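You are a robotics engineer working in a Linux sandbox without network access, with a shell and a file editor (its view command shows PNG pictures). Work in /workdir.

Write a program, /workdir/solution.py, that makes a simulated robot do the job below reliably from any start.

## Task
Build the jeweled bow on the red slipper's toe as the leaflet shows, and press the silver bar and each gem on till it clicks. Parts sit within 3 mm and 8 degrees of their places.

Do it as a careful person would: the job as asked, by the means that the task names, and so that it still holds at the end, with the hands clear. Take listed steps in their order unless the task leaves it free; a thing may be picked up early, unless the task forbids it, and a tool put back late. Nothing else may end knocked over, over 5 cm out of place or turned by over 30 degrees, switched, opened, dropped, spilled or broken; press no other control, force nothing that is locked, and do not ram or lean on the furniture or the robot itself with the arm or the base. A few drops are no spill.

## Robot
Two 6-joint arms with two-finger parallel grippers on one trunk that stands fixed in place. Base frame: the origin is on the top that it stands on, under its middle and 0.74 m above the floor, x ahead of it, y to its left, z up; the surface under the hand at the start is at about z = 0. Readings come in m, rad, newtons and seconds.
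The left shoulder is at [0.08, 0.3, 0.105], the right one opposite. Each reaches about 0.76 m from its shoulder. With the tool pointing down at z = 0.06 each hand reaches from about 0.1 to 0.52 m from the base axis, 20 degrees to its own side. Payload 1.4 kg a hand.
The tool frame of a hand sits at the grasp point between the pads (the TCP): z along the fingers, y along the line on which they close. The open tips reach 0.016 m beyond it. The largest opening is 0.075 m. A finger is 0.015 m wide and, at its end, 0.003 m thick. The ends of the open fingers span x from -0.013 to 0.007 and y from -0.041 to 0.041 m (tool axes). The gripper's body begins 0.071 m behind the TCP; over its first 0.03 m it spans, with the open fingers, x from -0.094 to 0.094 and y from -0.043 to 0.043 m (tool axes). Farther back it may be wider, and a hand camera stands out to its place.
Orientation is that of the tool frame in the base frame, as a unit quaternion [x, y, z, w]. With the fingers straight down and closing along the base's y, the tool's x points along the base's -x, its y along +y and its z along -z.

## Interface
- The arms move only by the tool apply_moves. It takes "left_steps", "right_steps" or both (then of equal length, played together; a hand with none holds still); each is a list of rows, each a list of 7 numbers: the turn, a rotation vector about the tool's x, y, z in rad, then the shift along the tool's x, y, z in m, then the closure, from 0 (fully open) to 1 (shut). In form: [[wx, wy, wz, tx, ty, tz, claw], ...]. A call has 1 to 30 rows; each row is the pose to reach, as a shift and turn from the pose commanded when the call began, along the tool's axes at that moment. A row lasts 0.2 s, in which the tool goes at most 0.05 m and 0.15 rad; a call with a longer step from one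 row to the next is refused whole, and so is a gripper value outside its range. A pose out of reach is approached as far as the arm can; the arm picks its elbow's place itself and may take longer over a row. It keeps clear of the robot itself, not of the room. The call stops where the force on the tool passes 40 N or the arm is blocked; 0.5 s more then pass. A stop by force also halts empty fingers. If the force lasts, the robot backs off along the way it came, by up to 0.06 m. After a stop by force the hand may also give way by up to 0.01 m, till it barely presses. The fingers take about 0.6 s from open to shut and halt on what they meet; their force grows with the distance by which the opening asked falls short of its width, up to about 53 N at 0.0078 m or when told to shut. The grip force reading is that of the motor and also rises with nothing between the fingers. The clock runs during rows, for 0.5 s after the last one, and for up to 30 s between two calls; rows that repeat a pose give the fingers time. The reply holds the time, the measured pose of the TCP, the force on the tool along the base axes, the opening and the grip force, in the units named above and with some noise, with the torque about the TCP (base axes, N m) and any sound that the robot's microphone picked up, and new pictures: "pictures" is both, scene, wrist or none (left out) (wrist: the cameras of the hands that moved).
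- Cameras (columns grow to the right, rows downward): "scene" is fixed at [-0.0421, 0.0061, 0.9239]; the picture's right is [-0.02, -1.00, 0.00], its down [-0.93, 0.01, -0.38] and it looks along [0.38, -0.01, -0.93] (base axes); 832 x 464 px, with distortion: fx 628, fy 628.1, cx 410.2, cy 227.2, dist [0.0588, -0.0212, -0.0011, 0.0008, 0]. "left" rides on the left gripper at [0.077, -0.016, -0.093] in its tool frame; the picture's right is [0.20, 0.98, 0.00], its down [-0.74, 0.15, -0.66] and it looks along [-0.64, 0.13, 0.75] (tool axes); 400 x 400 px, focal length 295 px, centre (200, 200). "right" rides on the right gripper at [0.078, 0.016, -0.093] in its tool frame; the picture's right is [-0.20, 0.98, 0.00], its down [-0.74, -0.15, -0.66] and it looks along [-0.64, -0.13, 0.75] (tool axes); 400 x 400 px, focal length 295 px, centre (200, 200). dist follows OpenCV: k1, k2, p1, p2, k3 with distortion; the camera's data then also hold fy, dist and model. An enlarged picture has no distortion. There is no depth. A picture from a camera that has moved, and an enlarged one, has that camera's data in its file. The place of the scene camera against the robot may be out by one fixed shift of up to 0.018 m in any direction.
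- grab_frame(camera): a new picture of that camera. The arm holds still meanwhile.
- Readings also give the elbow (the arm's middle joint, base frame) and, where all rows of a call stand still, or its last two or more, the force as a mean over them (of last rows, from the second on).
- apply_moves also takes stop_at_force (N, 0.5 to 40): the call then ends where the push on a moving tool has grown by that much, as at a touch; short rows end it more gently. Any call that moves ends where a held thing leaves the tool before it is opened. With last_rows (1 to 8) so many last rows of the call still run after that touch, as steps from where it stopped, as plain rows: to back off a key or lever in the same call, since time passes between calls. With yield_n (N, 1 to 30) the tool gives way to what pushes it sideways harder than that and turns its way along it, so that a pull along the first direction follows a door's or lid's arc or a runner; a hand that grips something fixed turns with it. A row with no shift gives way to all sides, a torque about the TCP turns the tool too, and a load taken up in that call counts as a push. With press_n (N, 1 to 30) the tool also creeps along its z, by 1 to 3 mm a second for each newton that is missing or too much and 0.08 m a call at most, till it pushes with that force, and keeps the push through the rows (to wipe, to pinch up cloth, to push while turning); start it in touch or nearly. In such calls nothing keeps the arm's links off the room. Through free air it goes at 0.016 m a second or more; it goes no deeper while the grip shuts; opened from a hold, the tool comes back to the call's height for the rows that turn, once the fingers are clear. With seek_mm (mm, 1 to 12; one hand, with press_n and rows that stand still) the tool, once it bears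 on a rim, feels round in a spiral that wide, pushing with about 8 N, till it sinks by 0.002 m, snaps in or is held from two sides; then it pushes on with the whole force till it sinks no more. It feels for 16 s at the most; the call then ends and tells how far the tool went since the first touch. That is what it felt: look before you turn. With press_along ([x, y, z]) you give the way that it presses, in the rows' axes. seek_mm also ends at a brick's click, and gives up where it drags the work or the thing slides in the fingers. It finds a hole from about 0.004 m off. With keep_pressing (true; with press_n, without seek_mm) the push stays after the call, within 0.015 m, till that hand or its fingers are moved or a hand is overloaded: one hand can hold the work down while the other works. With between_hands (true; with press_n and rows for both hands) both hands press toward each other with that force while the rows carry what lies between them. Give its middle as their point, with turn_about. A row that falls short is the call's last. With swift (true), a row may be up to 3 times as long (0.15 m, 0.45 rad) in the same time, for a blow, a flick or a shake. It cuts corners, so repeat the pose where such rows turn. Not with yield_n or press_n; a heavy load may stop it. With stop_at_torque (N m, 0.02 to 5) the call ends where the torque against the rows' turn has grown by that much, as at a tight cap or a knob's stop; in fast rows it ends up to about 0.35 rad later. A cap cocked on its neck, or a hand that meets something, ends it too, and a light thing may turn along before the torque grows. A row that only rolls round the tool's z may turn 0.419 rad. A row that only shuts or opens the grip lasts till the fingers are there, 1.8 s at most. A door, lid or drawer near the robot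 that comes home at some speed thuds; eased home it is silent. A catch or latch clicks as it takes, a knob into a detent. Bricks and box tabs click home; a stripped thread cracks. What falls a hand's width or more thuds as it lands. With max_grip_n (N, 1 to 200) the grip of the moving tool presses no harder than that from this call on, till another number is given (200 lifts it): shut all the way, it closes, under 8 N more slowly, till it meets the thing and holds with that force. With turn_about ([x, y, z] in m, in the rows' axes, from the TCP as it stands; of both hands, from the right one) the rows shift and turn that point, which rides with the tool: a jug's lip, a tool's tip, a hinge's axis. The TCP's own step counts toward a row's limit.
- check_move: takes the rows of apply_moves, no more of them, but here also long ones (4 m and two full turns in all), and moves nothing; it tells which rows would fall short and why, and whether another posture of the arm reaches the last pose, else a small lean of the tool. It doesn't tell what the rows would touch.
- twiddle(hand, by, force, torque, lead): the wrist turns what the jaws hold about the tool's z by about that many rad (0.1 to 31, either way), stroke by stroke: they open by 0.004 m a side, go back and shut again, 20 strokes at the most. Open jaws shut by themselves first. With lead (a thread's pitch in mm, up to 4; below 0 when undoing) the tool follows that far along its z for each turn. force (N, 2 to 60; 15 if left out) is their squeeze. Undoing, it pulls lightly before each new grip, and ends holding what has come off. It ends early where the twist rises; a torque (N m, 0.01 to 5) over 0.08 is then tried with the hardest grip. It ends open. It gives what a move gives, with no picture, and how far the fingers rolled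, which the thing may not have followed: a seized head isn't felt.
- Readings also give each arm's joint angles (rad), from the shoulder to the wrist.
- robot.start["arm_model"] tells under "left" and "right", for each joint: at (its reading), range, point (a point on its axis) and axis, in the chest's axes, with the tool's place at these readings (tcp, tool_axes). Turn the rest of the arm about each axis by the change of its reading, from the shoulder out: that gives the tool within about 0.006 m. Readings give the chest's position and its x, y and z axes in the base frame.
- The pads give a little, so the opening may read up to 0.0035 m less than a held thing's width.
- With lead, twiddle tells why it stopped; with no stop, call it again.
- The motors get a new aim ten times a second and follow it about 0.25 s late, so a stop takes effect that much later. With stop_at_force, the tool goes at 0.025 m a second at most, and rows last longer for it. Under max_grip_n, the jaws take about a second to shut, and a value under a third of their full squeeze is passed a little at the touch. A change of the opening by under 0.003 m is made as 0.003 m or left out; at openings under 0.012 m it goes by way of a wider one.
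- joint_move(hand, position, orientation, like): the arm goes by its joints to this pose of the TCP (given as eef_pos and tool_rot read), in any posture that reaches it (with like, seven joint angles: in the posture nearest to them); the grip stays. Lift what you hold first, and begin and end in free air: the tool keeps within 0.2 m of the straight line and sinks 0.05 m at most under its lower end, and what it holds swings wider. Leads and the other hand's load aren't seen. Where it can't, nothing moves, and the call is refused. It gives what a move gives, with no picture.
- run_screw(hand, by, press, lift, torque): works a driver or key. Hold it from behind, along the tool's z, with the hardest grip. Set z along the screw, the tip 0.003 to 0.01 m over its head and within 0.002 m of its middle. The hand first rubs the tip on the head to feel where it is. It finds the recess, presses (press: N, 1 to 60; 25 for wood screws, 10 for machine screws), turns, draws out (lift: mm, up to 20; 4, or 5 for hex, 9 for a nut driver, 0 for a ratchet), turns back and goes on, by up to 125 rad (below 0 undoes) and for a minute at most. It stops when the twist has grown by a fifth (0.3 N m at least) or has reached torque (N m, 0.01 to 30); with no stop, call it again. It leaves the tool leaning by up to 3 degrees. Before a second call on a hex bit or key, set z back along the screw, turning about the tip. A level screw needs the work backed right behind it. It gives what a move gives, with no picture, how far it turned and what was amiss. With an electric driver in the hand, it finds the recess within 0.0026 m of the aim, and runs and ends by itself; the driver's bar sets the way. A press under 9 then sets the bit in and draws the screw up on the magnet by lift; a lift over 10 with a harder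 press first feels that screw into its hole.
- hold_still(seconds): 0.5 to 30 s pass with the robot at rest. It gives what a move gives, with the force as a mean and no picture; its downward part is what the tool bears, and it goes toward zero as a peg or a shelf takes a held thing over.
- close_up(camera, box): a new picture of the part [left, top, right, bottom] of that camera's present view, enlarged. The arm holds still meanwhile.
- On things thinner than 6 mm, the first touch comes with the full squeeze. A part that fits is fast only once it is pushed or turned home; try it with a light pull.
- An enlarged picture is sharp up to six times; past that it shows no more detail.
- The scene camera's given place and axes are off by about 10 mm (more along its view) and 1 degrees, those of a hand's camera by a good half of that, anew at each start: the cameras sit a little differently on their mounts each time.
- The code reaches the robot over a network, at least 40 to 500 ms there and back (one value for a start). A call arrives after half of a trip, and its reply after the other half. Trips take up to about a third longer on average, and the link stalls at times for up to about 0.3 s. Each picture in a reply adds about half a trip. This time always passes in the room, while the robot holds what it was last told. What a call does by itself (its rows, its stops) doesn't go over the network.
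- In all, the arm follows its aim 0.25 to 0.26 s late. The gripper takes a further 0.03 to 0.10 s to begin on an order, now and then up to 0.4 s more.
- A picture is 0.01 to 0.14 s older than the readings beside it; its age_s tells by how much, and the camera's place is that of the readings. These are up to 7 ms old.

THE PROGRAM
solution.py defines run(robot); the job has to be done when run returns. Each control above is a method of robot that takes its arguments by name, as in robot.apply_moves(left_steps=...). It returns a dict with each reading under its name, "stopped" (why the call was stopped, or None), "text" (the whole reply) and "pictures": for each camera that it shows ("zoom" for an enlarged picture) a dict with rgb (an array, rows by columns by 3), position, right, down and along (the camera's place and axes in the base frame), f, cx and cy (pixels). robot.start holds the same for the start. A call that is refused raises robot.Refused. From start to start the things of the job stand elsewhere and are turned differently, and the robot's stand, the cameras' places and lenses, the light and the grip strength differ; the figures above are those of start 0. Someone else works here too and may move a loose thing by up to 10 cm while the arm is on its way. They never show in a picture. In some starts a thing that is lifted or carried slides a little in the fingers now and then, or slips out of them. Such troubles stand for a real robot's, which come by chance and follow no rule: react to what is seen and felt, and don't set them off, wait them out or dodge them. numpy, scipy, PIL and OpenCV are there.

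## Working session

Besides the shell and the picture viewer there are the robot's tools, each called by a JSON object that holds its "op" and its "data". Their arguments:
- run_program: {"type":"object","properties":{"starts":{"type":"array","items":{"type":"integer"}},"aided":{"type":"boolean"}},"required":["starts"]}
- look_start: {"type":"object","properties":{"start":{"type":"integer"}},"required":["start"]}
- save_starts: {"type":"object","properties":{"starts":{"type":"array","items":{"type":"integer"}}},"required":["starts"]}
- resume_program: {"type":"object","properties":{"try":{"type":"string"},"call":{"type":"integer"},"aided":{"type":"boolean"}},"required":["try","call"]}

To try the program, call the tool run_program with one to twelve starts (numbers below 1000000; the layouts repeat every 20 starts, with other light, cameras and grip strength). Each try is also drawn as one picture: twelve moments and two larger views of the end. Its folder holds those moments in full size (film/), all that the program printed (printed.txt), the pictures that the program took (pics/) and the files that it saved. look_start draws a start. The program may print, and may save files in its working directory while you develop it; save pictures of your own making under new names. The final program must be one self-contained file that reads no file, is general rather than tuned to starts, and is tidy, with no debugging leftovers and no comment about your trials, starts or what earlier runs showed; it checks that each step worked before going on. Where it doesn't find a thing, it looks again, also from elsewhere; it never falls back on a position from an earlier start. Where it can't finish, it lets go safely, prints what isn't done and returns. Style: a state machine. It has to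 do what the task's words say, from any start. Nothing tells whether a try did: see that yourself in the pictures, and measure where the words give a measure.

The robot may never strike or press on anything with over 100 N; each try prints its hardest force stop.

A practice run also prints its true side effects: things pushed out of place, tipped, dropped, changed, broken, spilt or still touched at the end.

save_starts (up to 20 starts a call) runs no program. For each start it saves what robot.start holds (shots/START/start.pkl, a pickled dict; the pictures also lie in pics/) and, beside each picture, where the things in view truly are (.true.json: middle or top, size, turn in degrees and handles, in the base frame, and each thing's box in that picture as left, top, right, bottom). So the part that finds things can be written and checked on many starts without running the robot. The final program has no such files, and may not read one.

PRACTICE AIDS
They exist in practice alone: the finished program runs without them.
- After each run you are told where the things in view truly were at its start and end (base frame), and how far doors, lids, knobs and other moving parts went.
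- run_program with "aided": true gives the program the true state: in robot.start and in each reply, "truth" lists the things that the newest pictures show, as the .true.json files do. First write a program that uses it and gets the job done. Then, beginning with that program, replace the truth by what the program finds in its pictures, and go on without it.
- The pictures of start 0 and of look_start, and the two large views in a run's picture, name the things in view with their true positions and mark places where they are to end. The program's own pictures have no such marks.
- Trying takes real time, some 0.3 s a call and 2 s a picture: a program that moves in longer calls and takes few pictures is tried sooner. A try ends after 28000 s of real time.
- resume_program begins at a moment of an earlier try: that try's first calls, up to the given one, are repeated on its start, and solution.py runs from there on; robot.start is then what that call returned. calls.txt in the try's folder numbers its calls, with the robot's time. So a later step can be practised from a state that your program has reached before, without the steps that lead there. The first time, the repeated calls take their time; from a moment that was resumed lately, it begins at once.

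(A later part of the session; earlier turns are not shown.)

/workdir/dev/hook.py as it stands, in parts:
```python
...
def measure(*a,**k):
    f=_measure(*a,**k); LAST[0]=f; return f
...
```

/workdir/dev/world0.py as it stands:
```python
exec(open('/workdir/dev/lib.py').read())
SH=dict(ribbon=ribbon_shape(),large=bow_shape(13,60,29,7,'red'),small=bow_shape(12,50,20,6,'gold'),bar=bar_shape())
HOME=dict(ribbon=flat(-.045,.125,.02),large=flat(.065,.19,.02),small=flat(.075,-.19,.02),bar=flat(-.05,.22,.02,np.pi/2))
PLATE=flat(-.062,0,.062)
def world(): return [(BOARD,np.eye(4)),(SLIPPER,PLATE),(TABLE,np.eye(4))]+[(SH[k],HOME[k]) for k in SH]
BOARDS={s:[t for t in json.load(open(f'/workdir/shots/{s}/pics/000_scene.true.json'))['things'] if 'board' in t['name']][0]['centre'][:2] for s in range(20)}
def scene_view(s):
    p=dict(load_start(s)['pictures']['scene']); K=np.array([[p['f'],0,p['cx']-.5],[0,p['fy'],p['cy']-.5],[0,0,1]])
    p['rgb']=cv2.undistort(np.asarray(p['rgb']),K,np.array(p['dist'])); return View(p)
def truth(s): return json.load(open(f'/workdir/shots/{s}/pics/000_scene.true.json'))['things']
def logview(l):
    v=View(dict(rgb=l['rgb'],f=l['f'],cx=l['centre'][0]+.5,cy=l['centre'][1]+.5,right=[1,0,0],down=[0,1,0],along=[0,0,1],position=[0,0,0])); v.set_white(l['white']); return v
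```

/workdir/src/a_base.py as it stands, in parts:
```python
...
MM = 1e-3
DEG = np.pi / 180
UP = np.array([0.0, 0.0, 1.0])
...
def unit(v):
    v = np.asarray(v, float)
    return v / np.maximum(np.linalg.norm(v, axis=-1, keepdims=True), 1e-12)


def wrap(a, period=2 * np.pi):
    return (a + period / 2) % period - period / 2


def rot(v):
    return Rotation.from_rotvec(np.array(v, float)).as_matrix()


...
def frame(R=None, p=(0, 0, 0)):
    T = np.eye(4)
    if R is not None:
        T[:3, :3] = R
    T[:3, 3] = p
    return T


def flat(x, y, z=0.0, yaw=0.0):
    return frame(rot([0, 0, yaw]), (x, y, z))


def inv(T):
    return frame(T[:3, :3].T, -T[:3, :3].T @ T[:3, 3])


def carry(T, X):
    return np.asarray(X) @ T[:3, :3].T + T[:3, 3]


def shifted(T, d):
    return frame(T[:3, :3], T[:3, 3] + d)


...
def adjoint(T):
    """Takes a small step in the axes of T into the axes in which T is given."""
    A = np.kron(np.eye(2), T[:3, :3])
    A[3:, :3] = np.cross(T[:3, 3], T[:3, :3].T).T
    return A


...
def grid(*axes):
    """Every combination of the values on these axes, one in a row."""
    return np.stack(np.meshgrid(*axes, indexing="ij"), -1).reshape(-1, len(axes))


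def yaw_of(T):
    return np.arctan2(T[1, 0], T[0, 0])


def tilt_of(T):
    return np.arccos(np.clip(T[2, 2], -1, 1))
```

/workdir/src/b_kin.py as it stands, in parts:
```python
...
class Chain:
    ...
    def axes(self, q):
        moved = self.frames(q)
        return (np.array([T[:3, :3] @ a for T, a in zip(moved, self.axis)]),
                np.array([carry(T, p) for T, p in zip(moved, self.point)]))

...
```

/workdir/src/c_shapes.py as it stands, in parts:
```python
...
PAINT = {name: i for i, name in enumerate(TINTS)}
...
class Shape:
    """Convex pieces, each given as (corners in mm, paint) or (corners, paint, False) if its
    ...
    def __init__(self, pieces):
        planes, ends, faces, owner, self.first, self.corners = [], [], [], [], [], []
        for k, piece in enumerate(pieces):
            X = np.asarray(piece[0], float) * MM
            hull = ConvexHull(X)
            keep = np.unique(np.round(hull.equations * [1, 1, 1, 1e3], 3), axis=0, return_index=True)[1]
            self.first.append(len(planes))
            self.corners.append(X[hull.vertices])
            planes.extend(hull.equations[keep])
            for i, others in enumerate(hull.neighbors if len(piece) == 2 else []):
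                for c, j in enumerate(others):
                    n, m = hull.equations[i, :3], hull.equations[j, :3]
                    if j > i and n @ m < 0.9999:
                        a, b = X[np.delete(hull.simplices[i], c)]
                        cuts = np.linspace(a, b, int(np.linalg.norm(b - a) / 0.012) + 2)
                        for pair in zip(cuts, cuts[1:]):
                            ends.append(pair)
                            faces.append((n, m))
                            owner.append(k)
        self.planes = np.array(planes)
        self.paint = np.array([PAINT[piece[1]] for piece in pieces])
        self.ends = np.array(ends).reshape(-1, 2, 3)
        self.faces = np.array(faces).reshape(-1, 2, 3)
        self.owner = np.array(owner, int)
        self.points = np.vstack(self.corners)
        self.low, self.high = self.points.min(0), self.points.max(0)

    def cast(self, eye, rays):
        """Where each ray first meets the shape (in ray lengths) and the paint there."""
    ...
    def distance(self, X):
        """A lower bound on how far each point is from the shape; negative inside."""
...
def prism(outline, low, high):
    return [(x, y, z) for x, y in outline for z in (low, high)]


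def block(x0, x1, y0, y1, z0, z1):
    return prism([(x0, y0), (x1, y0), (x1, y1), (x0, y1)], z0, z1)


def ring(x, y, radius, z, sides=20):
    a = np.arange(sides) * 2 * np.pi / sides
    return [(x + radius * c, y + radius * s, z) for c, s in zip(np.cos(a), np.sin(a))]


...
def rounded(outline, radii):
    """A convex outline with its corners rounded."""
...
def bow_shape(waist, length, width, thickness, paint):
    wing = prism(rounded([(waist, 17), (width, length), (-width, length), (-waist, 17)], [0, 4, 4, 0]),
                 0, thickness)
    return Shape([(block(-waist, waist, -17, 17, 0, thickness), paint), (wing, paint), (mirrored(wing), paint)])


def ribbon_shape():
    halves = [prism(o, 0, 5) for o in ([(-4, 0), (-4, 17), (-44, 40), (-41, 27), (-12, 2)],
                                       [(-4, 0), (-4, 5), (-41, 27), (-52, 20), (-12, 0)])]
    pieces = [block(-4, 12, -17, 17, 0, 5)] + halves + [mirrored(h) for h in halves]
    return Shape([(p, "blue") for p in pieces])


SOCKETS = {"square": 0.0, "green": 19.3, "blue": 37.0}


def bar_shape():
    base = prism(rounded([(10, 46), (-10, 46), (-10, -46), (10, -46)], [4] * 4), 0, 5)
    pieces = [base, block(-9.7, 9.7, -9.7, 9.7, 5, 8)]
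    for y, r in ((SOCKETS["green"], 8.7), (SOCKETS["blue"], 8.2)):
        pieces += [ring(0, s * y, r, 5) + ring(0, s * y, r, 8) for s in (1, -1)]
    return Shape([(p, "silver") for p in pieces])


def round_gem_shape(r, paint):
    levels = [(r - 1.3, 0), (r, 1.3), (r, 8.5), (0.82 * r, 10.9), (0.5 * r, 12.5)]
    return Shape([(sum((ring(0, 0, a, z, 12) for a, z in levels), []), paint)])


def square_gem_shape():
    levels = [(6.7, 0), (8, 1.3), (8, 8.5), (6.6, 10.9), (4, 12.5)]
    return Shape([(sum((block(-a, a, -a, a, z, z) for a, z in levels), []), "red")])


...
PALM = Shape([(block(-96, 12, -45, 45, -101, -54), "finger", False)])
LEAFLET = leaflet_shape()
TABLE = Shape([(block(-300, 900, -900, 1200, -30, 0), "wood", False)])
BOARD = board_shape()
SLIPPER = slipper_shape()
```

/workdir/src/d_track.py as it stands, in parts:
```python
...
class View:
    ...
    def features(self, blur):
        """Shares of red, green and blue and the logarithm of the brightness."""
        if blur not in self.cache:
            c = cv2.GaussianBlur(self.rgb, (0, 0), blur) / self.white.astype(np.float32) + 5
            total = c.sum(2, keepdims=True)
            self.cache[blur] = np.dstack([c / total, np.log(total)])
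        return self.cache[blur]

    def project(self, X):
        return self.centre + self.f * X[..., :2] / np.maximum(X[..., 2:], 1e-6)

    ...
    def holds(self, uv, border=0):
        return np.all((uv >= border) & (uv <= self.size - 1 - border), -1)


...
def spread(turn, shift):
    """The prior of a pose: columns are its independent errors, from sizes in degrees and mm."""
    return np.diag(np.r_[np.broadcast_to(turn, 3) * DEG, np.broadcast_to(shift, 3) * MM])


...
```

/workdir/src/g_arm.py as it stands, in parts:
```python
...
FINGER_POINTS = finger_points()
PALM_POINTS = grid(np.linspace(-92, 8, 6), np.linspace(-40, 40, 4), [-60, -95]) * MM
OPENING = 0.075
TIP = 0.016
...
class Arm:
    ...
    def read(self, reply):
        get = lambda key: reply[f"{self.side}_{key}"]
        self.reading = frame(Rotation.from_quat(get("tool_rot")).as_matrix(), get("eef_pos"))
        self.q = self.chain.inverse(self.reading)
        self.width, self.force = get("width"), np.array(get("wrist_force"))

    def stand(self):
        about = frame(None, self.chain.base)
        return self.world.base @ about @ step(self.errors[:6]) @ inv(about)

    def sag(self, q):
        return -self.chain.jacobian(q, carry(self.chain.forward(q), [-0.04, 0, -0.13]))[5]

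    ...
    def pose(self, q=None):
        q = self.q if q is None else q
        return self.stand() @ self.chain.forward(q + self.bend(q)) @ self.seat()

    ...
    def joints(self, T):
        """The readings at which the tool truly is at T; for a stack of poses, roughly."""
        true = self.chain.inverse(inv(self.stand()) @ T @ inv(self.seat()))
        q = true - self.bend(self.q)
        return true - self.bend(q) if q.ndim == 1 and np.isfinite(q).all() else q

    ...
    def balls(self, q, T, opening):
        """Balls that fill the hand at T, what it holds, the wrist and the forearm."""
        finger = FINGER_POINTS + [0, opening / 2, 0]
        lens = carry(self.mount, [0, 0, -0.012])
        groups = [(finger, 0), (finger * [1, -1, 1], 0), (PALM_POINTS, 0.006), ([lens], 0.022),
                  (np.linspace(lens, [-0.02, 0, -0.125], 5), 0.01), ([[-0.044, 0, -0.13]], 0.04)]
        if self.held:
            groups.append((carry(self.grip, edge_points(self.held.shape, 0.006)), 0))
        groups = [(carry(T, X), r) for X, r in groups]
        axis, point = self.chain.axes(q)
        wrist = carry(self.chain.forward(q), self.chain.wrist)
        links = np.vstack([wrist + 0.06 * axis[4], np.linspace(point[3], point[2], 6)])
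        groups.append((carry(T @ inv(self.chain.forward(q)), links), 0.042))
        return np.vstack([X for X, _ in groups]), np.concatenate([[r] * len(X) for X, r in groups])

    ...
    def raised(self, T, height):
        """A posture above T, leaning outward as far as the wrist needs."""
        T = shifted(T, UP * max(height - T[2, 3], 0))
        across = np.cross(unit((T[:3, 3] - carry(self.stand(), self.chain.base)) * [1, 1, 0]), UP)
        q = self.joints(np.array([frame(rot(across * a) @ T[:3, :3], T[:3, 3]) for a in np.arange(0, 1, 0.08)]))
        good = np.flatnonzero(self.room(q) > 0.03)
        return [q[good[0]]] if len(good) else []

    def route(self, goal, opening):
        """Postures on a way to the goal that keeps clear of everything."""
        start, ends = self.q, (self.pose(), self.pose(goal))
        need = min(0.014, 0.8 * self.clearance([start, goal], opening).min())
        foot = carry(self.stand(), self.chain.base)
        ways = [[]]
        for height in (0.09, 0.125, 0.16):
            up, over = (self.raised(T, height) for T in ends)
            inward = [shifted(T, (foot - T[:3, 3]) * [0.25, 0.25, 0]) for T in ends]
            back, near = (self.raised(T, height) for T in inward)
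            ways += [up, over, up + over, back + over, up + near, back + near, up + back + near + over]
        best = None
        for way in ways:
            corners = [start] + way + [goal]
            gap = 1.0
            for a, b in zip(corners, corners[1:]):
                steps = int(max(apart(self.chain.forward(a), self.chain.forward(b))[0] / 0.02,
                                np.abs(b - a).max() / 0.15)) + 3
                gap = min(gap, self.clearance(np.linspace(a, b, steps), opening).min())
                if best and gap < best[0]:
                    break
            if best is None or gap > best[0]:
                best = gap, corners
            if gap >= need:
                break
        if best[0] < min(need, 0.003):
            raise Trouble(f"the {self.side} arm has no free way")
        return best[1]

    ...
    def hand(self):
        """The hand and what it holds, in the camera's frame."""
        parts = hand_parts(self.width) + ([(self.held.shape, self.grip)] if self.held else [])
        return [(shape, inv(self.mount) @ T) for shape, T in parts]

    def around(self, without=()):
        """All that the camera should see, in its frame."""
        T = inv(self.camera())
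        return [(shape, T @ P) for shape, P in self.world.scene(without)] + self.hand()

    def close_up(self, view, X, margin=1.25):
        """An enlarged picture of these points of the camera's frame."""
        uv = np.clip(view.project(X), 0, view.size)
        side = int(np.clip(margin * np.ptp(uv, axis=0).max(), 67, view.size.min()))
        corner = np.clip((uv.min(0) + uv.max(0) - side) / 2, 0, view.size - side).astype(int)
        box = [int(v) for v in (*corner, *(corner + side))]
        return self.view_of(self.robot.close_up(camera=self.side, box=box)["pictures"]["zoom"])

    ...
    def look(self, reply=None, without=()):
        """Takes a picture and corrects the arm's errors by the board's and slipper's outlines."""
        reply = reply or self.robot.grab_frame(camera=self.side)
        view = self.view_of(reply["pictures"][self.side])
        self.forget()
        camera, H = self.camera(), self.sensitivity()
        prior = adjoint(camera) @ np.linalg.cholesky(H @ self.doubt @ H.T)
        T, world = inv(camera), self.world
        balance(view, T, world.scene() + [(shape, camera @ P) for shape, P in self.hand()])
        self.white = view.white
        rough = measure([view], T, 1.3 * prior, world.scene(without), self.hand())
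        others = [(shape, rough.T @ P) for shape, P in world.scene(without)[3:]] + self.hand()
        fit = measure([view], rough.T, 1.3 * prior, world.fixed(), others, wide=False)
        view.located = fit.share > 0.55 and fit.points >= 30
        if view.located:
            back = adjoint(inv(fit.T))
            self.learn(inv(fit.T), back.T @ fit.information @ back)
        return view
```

View /workdir/v.png

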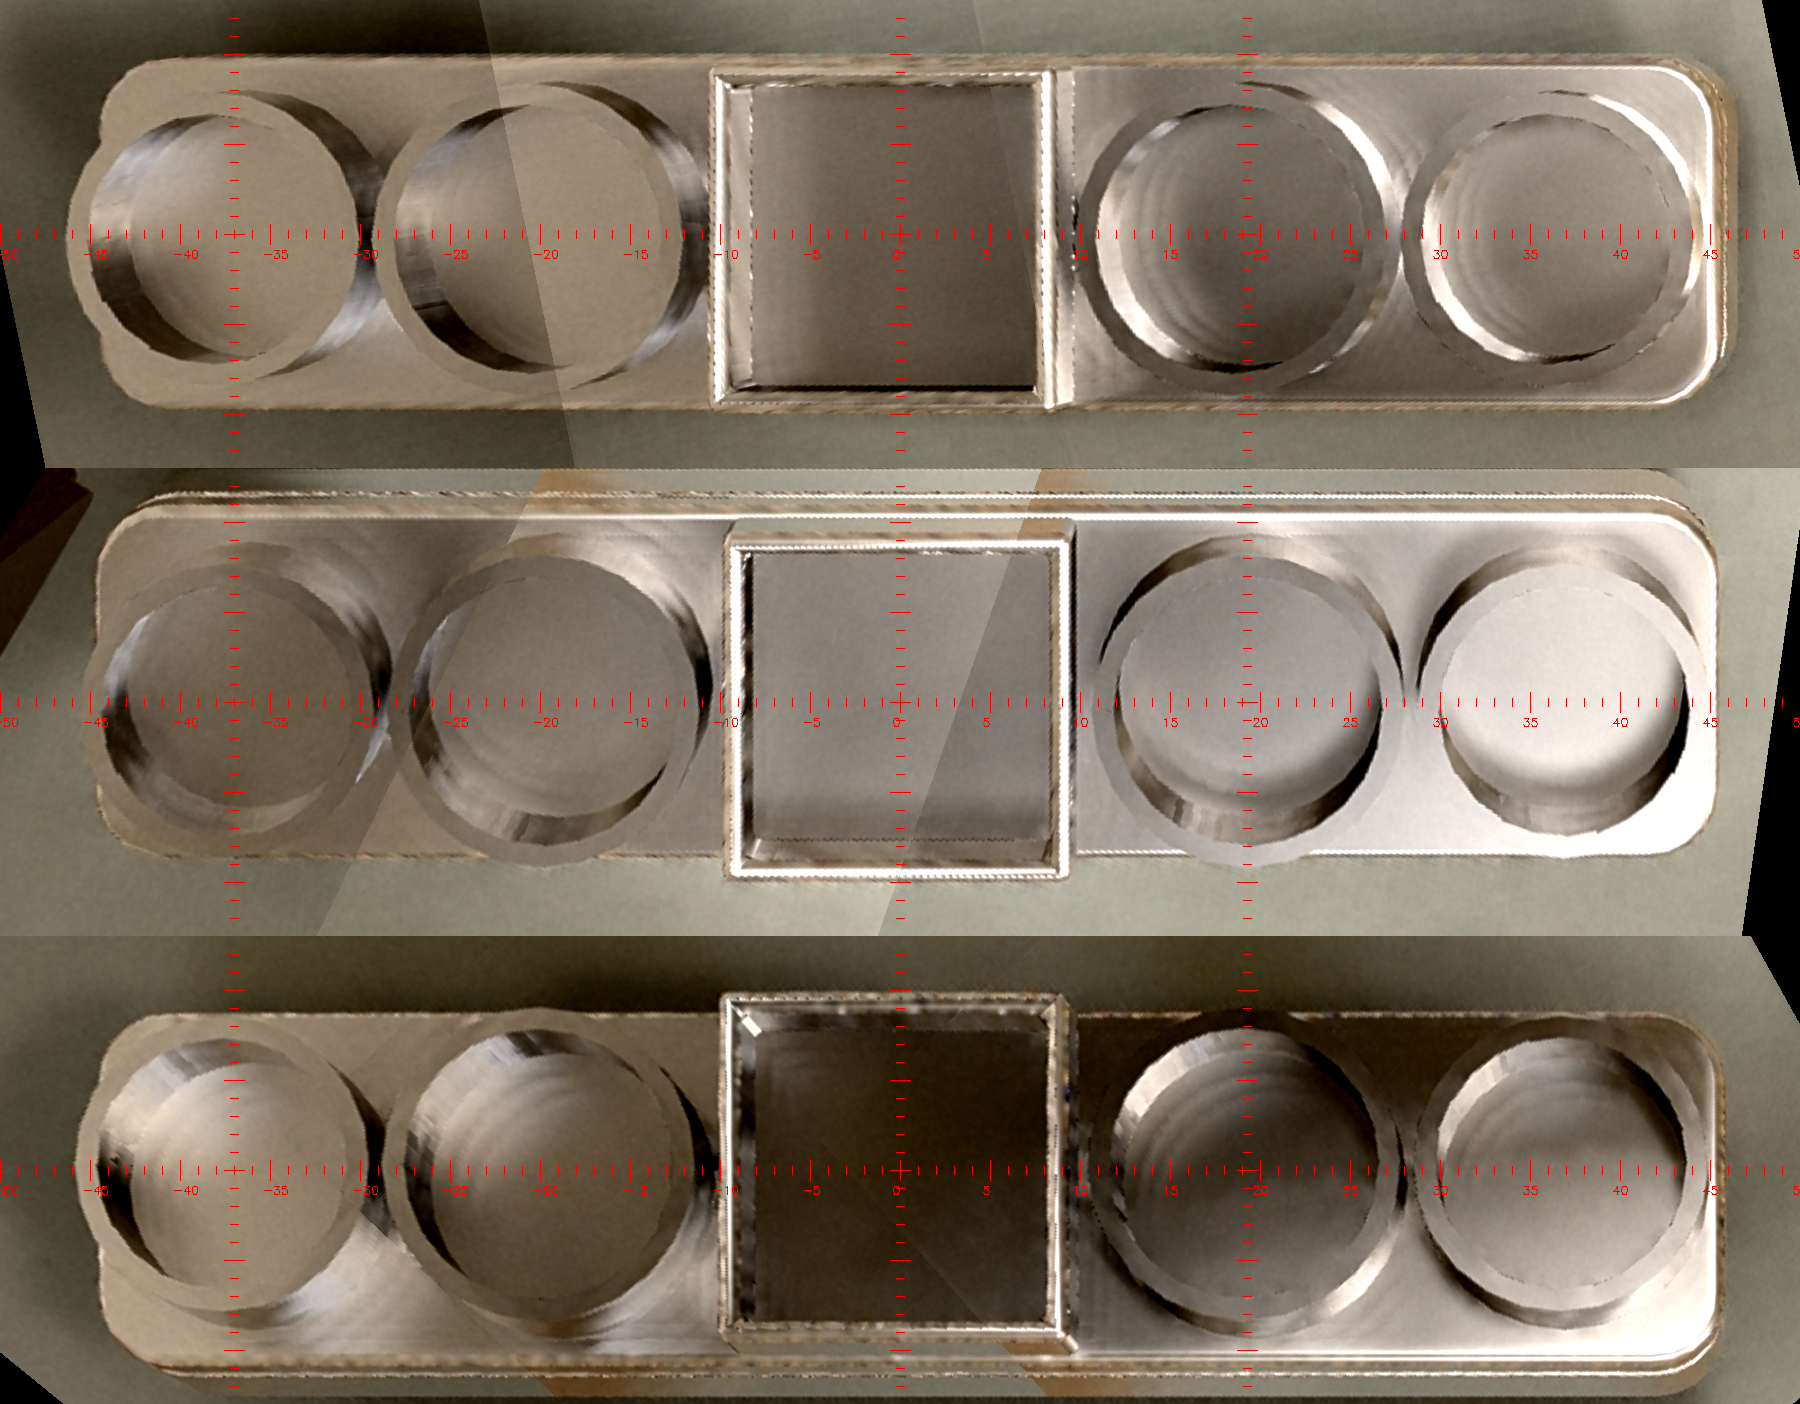

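```bash
cd /workdir; python3 - <<'EOF'
s=open('src/c_shapes.py').read()
old=s[s.index('SOCKETS ='):s.index('def round_gem_shape')]
new='''def bar_shape():
    base = prism(rounded([(10, 45.7), (-10, 45.7), (-10, -45.7), (10, -45.7)], [4] * 4), 0, 5.3)
    pieces = [base, block(-9.6, 9.6, -9.6, 9.6, 5.3, 8)]
    for y, r in ((19.4, 8.6), (37.2, 8.1)):
        pieces += [ring(0, s * y, r, 5.3) + ring(0, s * y, r, 8) for s in (1, -1)]
    return Shape([(p, "silver") for p in pieces])


'''
s=s.replace(old,new)
s=s.replace('''        self.low, self.high = self.points.min(0), self.points.max(0)
''','''        self.low, self.high = self.points.min(0), self.points.max(0)
        self.middle = (self.low + self.high) / 2
''')
open('src/c_shapes.py','w').write(s)
EOF
cat > src/f_world.py <<'EOF'

# ---------------------------------------------------------------- what is where

class Trouble(Exception):
    """A step did not work as it should."""


class Kind:
    """A sort of part: its shape and colour, in how many turns it fits its seat, how far it goes
    down once it has met its pins or socket, and whether it clicks there."""

    def __init__(self, name, shape, paint, turns, depth, clicks=False):
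        self.name, self.shape, self.paint = name, shape, paint
        self.turns, self.depth, self.clicks = turns, depth * MM, clicks
        self.gem = name.endswith("gem")


RIBBON = Kind("ribbon", ribbon_shape(), "blue", 1, 22)
LARGE_BOW = Kind("large bow", bow_shape(13, 60, 29, 7, "red"), "red", 2, 17)
SMALL_BOW = Kind("small bow", bow_shape(12, 50, 20, 6, "gold"), "gold", 2, 10)
BAR = Kind("silver bar", bar_shape(), "silver", 2, 4, clicks=True)
RED_GEM = Kind("red gem", square_gem_shape(), "red", 4, 2.5, clicks=True)
GREEN_GEM = Kind("green gem", round_gem_shape(7, "green"), "green", 24, 2.5, clicks=True)
BLUE_GEM = Kind("blue gem", round_gem_shape(6.5, "blue"), "blue", 24, 2.5, clicks=True)

# The leaflet's steps: the part, and its seat across and above the plate (gems: the bar) in mm.
STEPS = [(RIBBON, 0, 0), (LARGE_BOW, 0, 5), (SMALL_BOW, 0, 12), (BAR, 0, 18), (RED_GEM, 0, 5.5),
         (GREEN_GEM, 19.4, 5.5), (GREEN_GEM, -19.4, 5.5), (BLUE_GEM, 37.2, 5.5), (BLUE_GEM, -37.2, 5.5)]


class Thing:
    """A part. T is its pose in the board's frame, or None while it is held or lost; `sure` tells
    whether that pose was measured from near by."""

    def __init__(self, kind, T=None):
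        self.kind, self.shape, self.T = kind, kind.shape, T
        self.sure = self.seated = False

    def middle(self):
        return carry(self.T, self.shape.middle)


class World:
    """Everything but the robot, in the board's frame: x toward the heel, z up from the table.
    It begins with the kit as its holders lay it out."""

    def __init__(self):
        self.base = None
        self.plate = flat(-0.062, 0, 0.062)
        self.leaflet = flat(0.15, 0)
        self.things = [Thing(RIBBON, flat(-0.045, 0.125, 0.02)), Thing(LARGE_BOW, flat(0.065, 0.19, 0.02)),
                       Thing(SMALL_BOW, flat(0.075, -0.19, 0.02)), Thing(BAR, flat(-0.05, 0.22, 0.02, np.pi / 2))]

    def fixed(self):
        return [(BOARD, np.eye(4)), (TABLE, np.eye(4))]

    def stack(self, without=()):
        return [(SLIPPER, self.plate)] + [(t.shape, t.T) for t in self.things if t.seated and t not in without]

    def loose(self, without=()):
        return [(t.shape, t.T) for t in self.things if t.T is not None and not t.seated and t not in without]

    def scene(self, without=()):
        return self.fixed() + self.stack(without) + self.loose(without) + [(LEAFLET, self.leaflet)]

    def move_stack(self, plate):
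        for thing in self.things:
            if thing.seated:
                thing.T = plate @ inv(self.plate) @ thing.T
        self.plate = plate

    def seat(self, step_number):
        kind, across, above = STEPS[step_number]
        under = self.plate
        if kind.gem:
            under = next(t.T for t in self.things if t.kind is BAR)
            under = under @ flat(0, 0, 0, np.pi * (under[0, 0] < 0))
        return under @ flat(0, across * MM, above * MM)

    def clearance(self, X, radius, without=()):
        """How near the balls at X (any number of sets of them) come to anything."""
        scene = self.scene(without) + [(LEAFLET, self.leaflet @ flat(0, y)) for y in (-0.13, 0.13)]
        gaps = np.min([shape.distance(carry(inv(T), X.reshape(-1, 3))) for shape, T in scene], 0)
        return (gaps.reshape(X.shape[:-1]) - radius).min(-1)

    def floor(self, X):
        """The height of the table, board or pad under these points."""
        eye = np.array([0, 0, 50.0])
        rays = np.atleast_2d(X) * [1, 1, 0] - eye
        return 50 * (1 - cast([(shape, shifted(T, -eye)) for shape, T in self.fixed()], rays)[0])
EOF
cat > src/h_see.py <<'EOF'

# ---------------------------------------------------------------- measuring the parts

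COMPASS = np.array([(np.cos(a), np.sin(a)) for a in np.arange(0, 360, 10) * DEG])


def coloured(view, paint, blur=1.0):
    """The pixels in which the paint's colour prevails."""
    r, g, b = np.moveaxis(view.features(blur)[..., :3], 2, 0)
    return {"red": r - np.maximum(g, b) > 0.33, "green": g - np.maximum(r, b) > 0.14,
            "blue": b - np.maximum(r, g) > 0.12, "gold": (g - b > 0.27) & (r - g < 0.22)}[paint]


def cover(view, scene, grow):
    """The pixels that these things, in the camera's frame, cover when grown by some metres."""
    mask = np.zeros(view.rgb.shape[:2], np.uint8)
    for shape, T in scene:
        for corners in shape.corners:
            C = carry(T, corners)
            pairs = (C[:, None] + np.linspace(0, 1, 9)[:, None, None, None] * (C - C[:, None])).reshape(-1, 3)
            C = C if C[:, 2].min() > 0.02 else pairs[pairs[:, 2] > 0.02]
            if len(C):
                uv = view.project(C)[:, None] + COMPASS[::4] * (view.f * grow / C[:, 2, None, None])
                hull = cv2.convexHull(np.clip(uv, -2e4, 2e4).reshape(-1, 2).astype(np.int32))
                cv2.fillConvexPoly(mask, hull, 1)
    return mask > 0


def strangers(view, T, world, paint, without=(), grow=0.003):
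    """The pixels of a colour that no known thing explains; the board's frame is at T."""
    known = [(t.shape, t.T) for t in world.things
             if t.kind.paint == paint and t.T is not None and t not in without]
    known += [(SLIPPER, world.plate)] * (paint in ("red", "gold"))
    drawings = [(LEAFLET, T @ world.leaflet @ flat(0.014, y, 0.02)) for y in (-0.2, 0, 0.2)]
    return (coloured(view, paint) & ~cover(view, [(shape, T @ P) for shape, P in known], grow)
            & ~cover(view, drawings, 0))


def patches(mask):
    count, labels = cv2.connectedComponents(cv2.morphologyEx(mask.astype(np.uint8), cv2.MORPH_OPEN,
                                                             np.ones((2, 2), np.uint8)))
    found = np.argwhere(labels)
    order = labels[tuple(found.T)]
    return [found[order == k, ::-1].astype(float) for k in range(1, count)]


def spot_gems(view, T, world, kind, without=()):
    """Where gems of a kind that are not known yet seem to lie, the likeliest first."""
    ground = [(shape, T @ P) for shape, P in world.fixed()]
    found = []
    for uv in patches(strangers(view, T, world, kind.paint, without)):
        ray = view.rays(uv.mean(0))
        depth = cast(ground, ray[None])[0][0]
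        down = -(ray @ T[:3, 2])
        if np.isfinite(depth) and down > 0.05:
            depth -= 0.006 / down
            X = carry(inv(T), ray * depth)
            size = len(uv) * (depth / view.f) ** 2 / (kind.shape.high[0] * 0.026)
            if 0.25 < size < 3 and abs(X[0]) < 0.32 and abs(X[1]) < 0.5:
                found.append((abs(np.log(size)), X))
    return [X for _, X in sorted(found, key=lambda item: item[0])]


def gem_outline(view, T, world, gem):
    """How far the gem's patch reaches in each direction of the picture, or None."""
    X = carry(T, gem.middle())
    mask = strangers(view, T, world, gem.kind.paint, [gem], grow=0.001)
    area = (view.f / X[2]) ** 2 * gem.shape.high[0] * 0.026
    found = [uv for uv in patches(mask) if 0.5 < len(uv) / area < 1.9 and view.holds(uv, 2).all()]
    if found:
        uv = min(found, key=lambda uv: np.linalg.norm(uv.mean(0) - view.project(X)))
        return (uv @ COMPASS.T).max(0)


def gem_turns(kind):
    """Ways in which a gem may be turned, and how unlikely each is to last."""
    spins = np.arange(0, 90, 10) if kind is RED_GEM else np.array([0, 15])
    angles = np.vstack([grid(np.linspace(0, 360, int(44 * np.sin(t * DEG)) + 1, endpoint=False), [t],
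                             spins if t % 180 else np.arange(0, 90, 3)) for t in np.arange(0, 181, 7.5)])
    unlikely = np.where(angles[:, 1] % 90 == 0, 0, 0.012) + 0.004 * (angles[:, 1] > 0)
    return Rotation.from_euler("ZYZ", angles, degrees=True).as_matrix(), unlikely


def gem_pose(gem, sights):
    """The pose that fits the gem's outlines, (view, board's frame in it, outline) each, and how
    far off they still are in mm."""
    turns, cost = gem_turns(gem.kind)
    middle, corners = gem.middle(), gem.shape.points - gem.shape.middle
    free = np.c_[COMPASS, np.ones(len(COMPASS))]
    for _ in range(2):
        misses = []
        for view, T, reach in sights:
            uv = view.project(carry(T, middle + corners @ turns.transpose(0, 2, 1)))
            misses.append((reach - (uv @ COMPASS.T).max(1)) * carry(T, middle)[2] / view.f / MM)
        shifts = np.array(misses) @ np.linalg.pinv(free).T
        rest = np.mean(np.log1p(((np.array(misses) - shifts @ free.T) / 0.35) ** 2), (0, 2)) * 0.35 ** 2
        best = np.argmin(rest + cost)
        rows, pulls = [0.15 * UP], [0.0]
        for (view, T, _), shift in zip(sights, shifts[:, best]):
            X = carry(T, middle)
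            rows += list(np.c_[np.eye(2), -X[:2] / X[2]] @ T[:3, :3])
            pulls += list(shift[:2] * MM)
        middle = middle + np.linalg.lstsq(np.array(rows), np.array(pulls), rcond=None)[0]
    return frame(turns[best], middle - turns[best] @ gem.shape.middle), np.sqrt(rest[best])


def rest_on_floor(world, gem):
    """Sets a gem that lies flat on one of its faces exactly on the floor; tells whether it does."""
    X = carry(gem.T, gem.shape.points)
    floor = world.floor(X[X[:, 2] < X[:, 2].min() + 0.0012])
    gap = X[:, 2].min() - floor.max()
    level = abs(wrap(tilt_of(gem.T), np.pi / 2)) < 2 * DEG and abs(gap) < 0.0022
    if level or gap < 0:
        gem.T = shifted(gem.T, -UP * gap)
    return level


def about(point, turn, shift, axes=np.eye(4)):
    """A prior whose turns are about `point` and whose directions are those of `axes`, both given
    in the frame of the thing."""
    return adjoint(frame(axes[:3, :3], point)) @ spread(turn, shift)


def see_thing(arm, view, thing, turn, shift):
    """Measures a thing that lies about where it is thought to; the errors allowed are along the
    board's axes. Returns the fit, in the board's frame."""
    camera = arm.camera()
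    T = inv(camera) @ thing.T
    near = arm.close_up(view, carry(T, thing.shape.points), 1.9 if thing.kind.gem else 1.15)
    prior = about(thing.shape.middle, turn, shift, inv(thing.T))
    fit = measure([near], T, prior, [(thing.shape, np.eye(4))], arm.around([thing]))
    fit.T = camera @ fit.T
    return fit


def see_held(arm, views, turn=(1.5, 4, 1.5), shift=(1.5, 0.4, 1.0)):
    """Measures how the held thing sits in the hand; the errors allowed are along the tool's axes."""
    thing, T = arm.held, inv(arm.mount) @ arm.grip
    prior = about(carry(inv(arm.grip), [0, 0, TIP - 0.003]), turn, shift, inv(arm.grip))
    if thing.kind.turns > 4:
        prior = np.c_[prior, [0, 0, 8 * DEG, 0, 0, 0]]
    fit = measure(views, T, prior, [(thing.shape, np.eye(4))], arm.around()[:-1])
    fit.T = arm.mount @ fit.T
    return fit


def see_stack(arm, views, turn=1.0, shift=1.2):
    """Measures where the slipper stands by its pins and by what is on them."""
    world, camera = arm.world, arm.camera()
    parts = [(shape, inv(world.plate) @ T) for shape, T in world.stack()]
    others = [(shape, inv(camera) @ T) for shape, T in world.fixed() + world.loose()] + arm.hand()
    level = about(carry(inv(world.plate), world.plate[:3, 3]), (0.1, 0.1, turn), (shift, shift, 0.4))
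    start = flat(*world.plate[:2, 3], 0.062, yaw_of(world.plate))
    fit = measure(views, inv(camera) @ start, level, parts, others)
    if fit.share > 0.5 and fit.points > 25:
        world.move_stack(camera @ fit.T)
        return True
    return False
EOF
cat > src/i_plan.py <<'EOF'

# ---------------------------------------------------------------- choosing grasps and places

DOWN = np.diag([-1.0, 1.0, -1.0])
HOVER = 0.03


def pointing(yaw, lean=0.0, swing=0.0):
    """The tool turned from straight down; a lean above 0 lowers the side without the camera."""
    return rot(UP * yaw) @ DOWN @ rot([0, lean, 0]) @ rot([swing, 0, 0])


class Grasp:
    """The tool's pose in a thing's frame, the thing's width there, the gap to each open finger,
    how much is against this grasp, and whether the thing can be seated with it."""

    def __init__(self, R, tip, width, gap, cost, seats):
        self.T = frame(R, np.array(tip) * MM - R[:, 2] * TIP)
        self.width, self.opening, self.cost, self.seats = width * MM, (width + 2 * gap) * MM, cost, seats


def grasps(kind):
    found = []

    def from_above(x, yaws, width, low, leans, cost=0.0):
        for yaw, lean, gap in grid(yaws, leans, [5, 3]):
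            tip = (x, 0, low + 5.5 * np.sin(abs(lean) * DEG))
            against = cost + (lean / 12) ** 2 + (gap < 5)
            found.append(Grasp(pointing(yaw * DEG, lean * DEG), tip, width, gap, against, True))

    if kind is RIBBON:
        from_above(5, [0], 34, 0.8, [0, -10, 10, -20])
        from_above(-5.5, [90, -90], 35, 0.8, [0, -10, 10, -20, 20], cost=4)
    elif not kind.gem:
        width = {LARGE_BOW: 26, SMALL_BOW: 24, BAR: 20}[kind]
        from_above(0, [90, -90], width, 0.8, [0, -10, 10, -20, 20])
    else:
        yaws = np.arange(0, 360, 90) if kind is RED_GEM else np.arange(15, 360, 30)
        width = 2 * kind.shape.high[0] / MM * (1 if kind is RED_GEM else 0.966)
        from_above(0, yaws, width, 3.3, [0, -10, 10, -20, 20, -30, 30])
        for yaw, lean, deep, height in grid(yaws, np.arange(40, 321, 10), [3.5, 2.2], [5, 7.5]):
            R = pointing(yaw * DEG, lean * DEG)
            against = 0.5 * (deep < 3) + (height > 5)
            found.append(Grasp(R, UP * height + R[:, 2] * deep, width, 4, against, False))
        for yaw, turn in grid(np.arange(0, 360, 15), [90, -90]):
            R = rot(UP * yaw * DEG) @ rot([turn * DEG, 0, 0])
            found.append(Grasp(R, UP * 6.25 + R[:, 2] * 3.5, 12.5, 3, 2, False))
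    return found


def hand_gaps(arm, poses, openings, without):
    """How near the hand alone comes to anything at each pose."""
    finger = np.broadcast_to(FINGER_POINTS, (len(poses),) + FINGER_POINTS.shape).copy()
    finger[..., 1] += np.reshape(openings, (-1, 1)) / 2
    body = np.vstack([PALM_POINTS, carry(arm.mount, [0, 0, -0.012])])
    X = np.concatenate([finger, finger * [1, -1, 1], np.broadcast_to(body, (len(poses),) + body.shape)], 1)
    radius = np.r_[FINGER_MARGIN, FINGER_MARGIN, [0.008] * len(PALM_POINTS), 0.025]
    return arm.world.clearance(X @ poses[:, :3, :3].transpose(0, 2, 1) + poses[:, None, :3, 3], radius, without)


def lifted(poses, height):
    poses = poses.copy()
    poses[..., 2, 3] += height
    return poses


def strain(arm, poses, rise):
    """What it costs the arm to be at these poses and above them; inf if it cannot."""
    room = np.minimum(arm.room(arm.joints(poses)), arm.room(arm.joints(lifted(poses, rise))))
    return np.where(room > 0.035, 12 * np.maximum(0.16 - room, 0), np.inf)


def reachable(arm, T, opening, rise, without):
    """Whether the whole arm is free at T and on the way up from there."""
    path = [arm.joints(lifted(T, h)) for h in (0, rise / 2, rise)]
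    return min(arm.room(q) for q in path) > 0.02 and arm.clearance(path, opening, without).min() > -0.0003


def picks(arm, thing):
    """The grasps by which the arm can take the thing where it lies, with their costs."""
    options = [g for g in grasps(thing.kind) if (thing.T @ g.T)[2, 2] < -np.cos(47 * DEG)]
    if not options:
        return []
    poses = thing.T @ np.array([g.T for g in options])
    cost = strain(arm, poses, HOVER) + [g.cost for g in options] + 4 * poses[:, 2, 1] ** 2
    keep = np.flatnonzero(np.isfinite(cost))
    if not len(keep):
        return []
    poses, openings = poses[keep], [options[k].opening for k in keep]
    low, high = (hand_gaps(arm, lifted(poses, h), openings, [thing]) for h in (0, 0.004))
    cost = cost[keep] + np.maximum(0.004 - high, 0) / 0.001
    return [(c, options[k]) for c, k, a, b in zip(cost, keep, low, high) if a > 0.0004 and b > 0.001]


def seatings(arm, kind, grasp, seat, thing):
    """The cost of seating a thing so grasped, and the turn in which it is best seated."""
    turns = np.array([flat(0, 0, 0, a) for a in np.arange(kind.turns) * 2 * np.pi / kind.turns])
    poses = seat @ turns @ grasp.T
    cost = strain(arm, poses, kind.depth + 0.015) + 6 * poses[:, 1, 1] ** 2 * (kind.turns > 4)
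    for k in np.argsort(cost)[:6]:
        if np.isfinite(cost[k]) and reachable(arm, poses[k], grasp.width + 0.004, kind.depth + 0.015, [thing]):
            return cost[k], turns[k]
    return np.inf, None


class Plan:
    """Which arm takes a thing how, and the turn in which it is seated or else the pose in which it
    is set down for another grasp."""

    def __init__(self, cost, arm, grasp, turn=None, rest=None):
        self.cost, self.arm, self.grasp, self.turn, self.rest = cost, arm, grasp, turn, rest


def free_spots(world, thing):
    """Level places with room around them on the pad, board or table."""
    size = 0.017 if thing.kind.gem else np.abs(thing.shape.points[:, :2]).max() * 0.8
    spots = grid(np.arange(-0.17, 0.11, 0.02), np.arange(-0.375, 0.3, 0.02), [0])
    spots[:, 2] = world.floor(spots)
    rim = spots[:, None] + np.c_[COMPASS[::3], np.zeros(12)] * size
    level = np.ptp(np.c_[world.floor(rim.reshape(-1, 3)).reshape(rim.shape[:2]), spots[:, 2]], axis=1) < 0.001
    others = world.stack() + world.loose([thing]) + [(HOLDERS, np.eye(4))]
    room = np.min([shape.distance(carry(inv(T), spots + UP * 0.008)) for shape, T in others], 0)
    return spots[level & (room > size + 0.025)], room[level & (room > size + 0.025)]


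def work_left(kind, tilt):
    """What it is likely to cost to go on with a thing that is let go at this tilt."""
    if not kind.gem:
        return np.where(tilt < 3 * DEG, 0, np.inf)
    return np.interp(tilt / DEG, [0, 5, 20, 32, 40, 68, 80, 95, 115, 150, 180],
                     [0, 0, 2, 8, 40, 40, 21, 20, 26, 38, 40])


def plan_shift(world, arms, thing, options, finishers):
    """Plans to set the thing down where, and as upright as, it is easier to take for seating."""
    spots, room = free_spots(world, thing)
    reach = np.array([np.linalg.norm((spots - arm.foot())[:, :2], axis=1) for arm in finishers])
    unhandy = (np.abs(reach - 0.29).min(0) / 0.07) ** 2 + 2 * (spots[:, 2] < 0.014) + 40 * np.maximum(0.09 - room, 0)
    turns = np.array([frame(pointing(*a)) for a in grid(np.arange(0, 360, 15), np.arange(-40, 36, 5)) * DEG])
    plans = []
    for arm in arms:
        if not options[arm]:
            continue
        far = np.linalg.norm((spots - arm.foot())[:, :2], axis=1)
        cost = unhandy + (np.maximum(far - 0.38, 0) / 0.03) ** 2 + (np.maximum(0.22 - far, 0) / 0.02) ** 2
        for k in np.argsort(cost)[[0, 2, 5]]:
            inward = unit((finishers[reach[:, k].argmin()].foot() - spots[k]) * [1, 1, 0])
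            for price, grasp in options[arm]:
                poses = turns @ inv(grasp.T)
                total = work_left(thing.kind, np.arccos(np.clip(poses[:, 2, 2], -1, 1))) + price + cost[k]
                total += 1.5 * (np.hypot(*poses[:, :2, 2].T) - poses[:, :3, 2] @ inward) * (poses[:, 2, 2] < 0.7)
                X = (thing.shape.points - thing.shape.middle) @ poses[:, :3, :3].transpose(0, 2, 1)
                poses[:, :3, 3] = (spots[k] + np.outer(0.001 - X[..., 2].min(1), UP)
                                   - poses[:, :3, :3] @ thing.shape.middle)
                total += strain(arm, poses @ grasp.T, HOVER) + 3 * (1 + turns[:, 2, 2])
                plans += [Plan(total[i], arm, grasp, rest=poses[i]) for i in np.argsort(total)[:24]
                          if np.isfinite(total[i])]
    plans.sort(key=lambda plan: plan.cost)
    for first in range(0, len(plans), 200):
        some = plans[first:first + 200]
        poses = np.array([plan.rest @ plan.grasp.T for plan in some])
        for plan, T, gap in zip(some, poses, hand_gaps(arms[0], poses, [p.grasp.opening for p in some], [thing])):
            arm, grasp = plan.arm, plan.grasp
            if (gap > 0.0005 and reachable(arm, T, grasp.opening, HOVER, [thing])
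                    and reachable(arm, thing.T @ grasp.T, grasp.opening, HOVER, [thing])):
                return plan
    raise Trouble(f"no hand can take the {thing.kind.name} where it lies")


def plan_move(world, arms, thing, seat):
    """Plans to take the thing and seat it, or else to shift it."""
    kind, best = thing.kind, None
    options = {arm: sorted(picks(arm, thing), key=lambda item: item[0]) for arm in arms}
    for arm in arms:
        for cost, grasp in options[arm]:
            if grasp.seats and cost < (best.cost if best else 9):
                more, turn = seatings(arm, kind, grasp, seat, thing)
                if (cost + more < (best.cost if best else 9)
                        and reachable(arm, thing.T @ grasp.T, grasp.opening, HOVER, [thing])):
                    best = Plan(cost + more, arm, grasp, turn)
    if best:
        return best
    plain = [g for g in grasps(kind) if g.seats and g.cost < 5][::2][:14]
    finishers = [arm for arm in arms if any(np.isfinite(seatings(arm, kind, g, seat, thing)[0]) for g in plain)]
    if not finishers:
        raise Trouble(f"no hand reaches the seat of the {kind.name}")
    return plan_shift(world, arms, thing, options, finishers)


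def vantage(arm, X, distance, unlike=None, thing=None):
    """A pose from which the hand's camera sees the point X ahead of its fingers, as steeply as it
    can; from another side than the direction `unlike`. Returns it with its cost, or None."""
    angles = grid(np.arange(0, 360, 20), np.arange(-50, 31, 10), [-20, 0, 20]) * DEG
    R = np.array([pointing(*a) for a in angles])
    ray = arm.mount[:3, :3] @ unit([0, -0.33, 1])
    poses = np.array([frame(r, X - r @ (arm.mount[:3, 3] + ray * distance)) for r in R])
    sight, q = R @ ray, arm.joints(poses)
    cost = (strain(arm, poses, 0) + (np.arccos(-sight[:, 2]) / 0.5) ** 2 + (angles[:, 2] != 0)
            + 0.5 * np.nan_to_num(np.abs(q - arm.q).sum(1)))
    if unlike is not None:
        cost += 25 * np.maximum(0.85 - np.arccos(np.clip(sight @ unlike, -1, 1)), 0)
    halo = np.vstack([np.zeros(3), np.c_[COMPASS[::4], np.zeros(9)] * 0.013])
    for k in np.argsort(cost)[:150]:
        if not np.isfinite(cost[k]):
            break
        if thing:
            T = inv(poses[k] @ arm.mount)
            depth, paint = cast([(shape, T @ P) for shape, P in arm.world.scene([thing])],
                                unit(carry(T, X) + halo))
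            if depth[0] < distance - 0.004 or (paint == PAINT[thing.kind.paint]).any() or \
                    (paint == PAINT["other"]).any():
                continue
        if arm.clearance([q[k]], max(arm.width, 0.05))[0] > 0.014:
            return cost[k], poses[k]
EOF
python3 - <<'EOF'
s=open('/workdir/src/g_arm.py').read()
s=s.replace('''PALM_POINTS =''','''FINGER_MARGIN = np.interp(FINGER_POINTS[:, 2], [-0.02, 0.004], [0.003, 0])
PALM_POINTS =''')
s=s.replace("groups = [(finger, 0), (finger * [1, -1, 1], 0),","groups = [(finger, FINGER_MARGIN), (finger * [1, -1, 1], FINGER_MARGIN),")
s=s.replace("np.concatenate([[r] * len(X) for X, r in groups])","np.concatenate([np.broadcast_to(r, len(X)) for X, r in groups])")
s=s.replace('''    def sag(self''','''    def foot(self):
        return carry(self.stand(), self.chain.base)

    def sag(self''')
s=s.replace("carry(self.stand(), self.chain.base)) * [1, 1, 0]), UP)","self.foot()) * [1, 1, 0]), UP)")
s=s.replace("        foot = carry(self.stand(), self.chain.base)\n","")
s=s.replace("(foot - T[:3, 3])","(self.foot() - T[:3, 3])")
s=s.replace("world.scene(without)[3:]","world.scene(without)[2:]")
open('/workdir/src/g_arm.py','w').write(s)
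s=open('/workdir/src/c_shapes.py').read()
s=s.replace('''LEAFLET = leaflet''','''HOLDERS = Shape([(block(*sides, 12, 20), "wood") for sides in (
    (-80, -30, 95, 155), (45, 85, 150, 230), (60, 90, -225, -155), (-85, -15, 210, 230))])
LEAFLET = leaflet''')
open('/workdir/src/c_shapes.py','w').write(s)
EOF
cat > dev/t7.py <<'EOF'
exec(open('/workdir/dev/world0.py').read())
L=[l for l in pickle.load(open('runs/009_start1/log.pkl','rb')) if l['kind']=='gem']
import time
w=World(); by={}
for l in L: by.setdefault(tuple(l['p']),[]).append(l)
for p,ls in by.items():
    g=ls[0]['g']; k=RED_GEM if 'square' in g['name'] else GREEN_GEM if g['size'][0]>.0135 else BLUE_GEM
    gem=Thing(k,frame(None,np.array(p)-[0.002,0,.006]))
    S=[(logview(l),l['C'],gem_outline(logview(l),l['C'],w,gem)) for l in ls]
    for sub in [[s] for s in S]+[S]*(len(S)>1):
        t=time.time(); T,e=gem_pose(gem,sub); print(k.name,g['tilt'],g['yaw'],len(sub),'tilt %.0f az %.0f yaw %.0f e %.2f'%(tilt_of(T)/DEG,np.arctan2(T[1,2],T[0,2])/DEG,yaw_of(T)/DEG,e),(carry(T,k.shape.middle)-p)*1e3,'%.2fs'%(time.time()-t))
EOF
python3 dev/t7.py
```

```text
red gem 0 -28.0 1 tilt 0 az 0 yaw 63 e 0.06 [0.3802 0.0389 0.25  ] 0.08s
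green gem 0 36.0 1 tilt 0 az 0 yaw 66 e 0.06 [-0.0855 -0.0087  0.25  ] 0.03s
green gem 0 160.0 1 tilt 0 az 0 yaw 72 e 0.08 [0.2771 0.0386 0.25  ] 0.03s
green gem 0 160.0 1 tilt 0 az 0 yaw 42 e 0.06 [0.1524 0.3076 0.25  ] 0.02s
green gem 0 160.0 2 tilt 0 az 0 yaw 42 e 0.07 [0.0734 0.2693 0.4914] 0.04s
blue gem 90 -79.0 1 tilt 90 az -168 yaw -169 e 0.16 [0.3801 0.0606 0.25  ] 0.02s
blue gem 90 -79.0 1 tilt 90 az -168 yaw -169 e 0.17 [0.0972 0.108  0.25  ] 0.02s
blue gem 90 -79.0 2 tilt 90 az -168 yaw -169 e 0.17 [0.3436 0.046  0.029 ] 0.04s
blue gem 90 90.0 1 tilt 90 az 0 yaw 90 e 0.05 [-0.4992 -0.2912  0.25  ] 0.03s
blue gem 90 90.0 1 tilt 90 az 0 yaw 90 e 0.06 [-0.5446  0.025   0.25  ] 0.03s
blue gem 90 90.0 2 tilt 90 az 0 yaw 90 e 0.05 [-0.8585 -0.0882  0.7093] 0.04s
```

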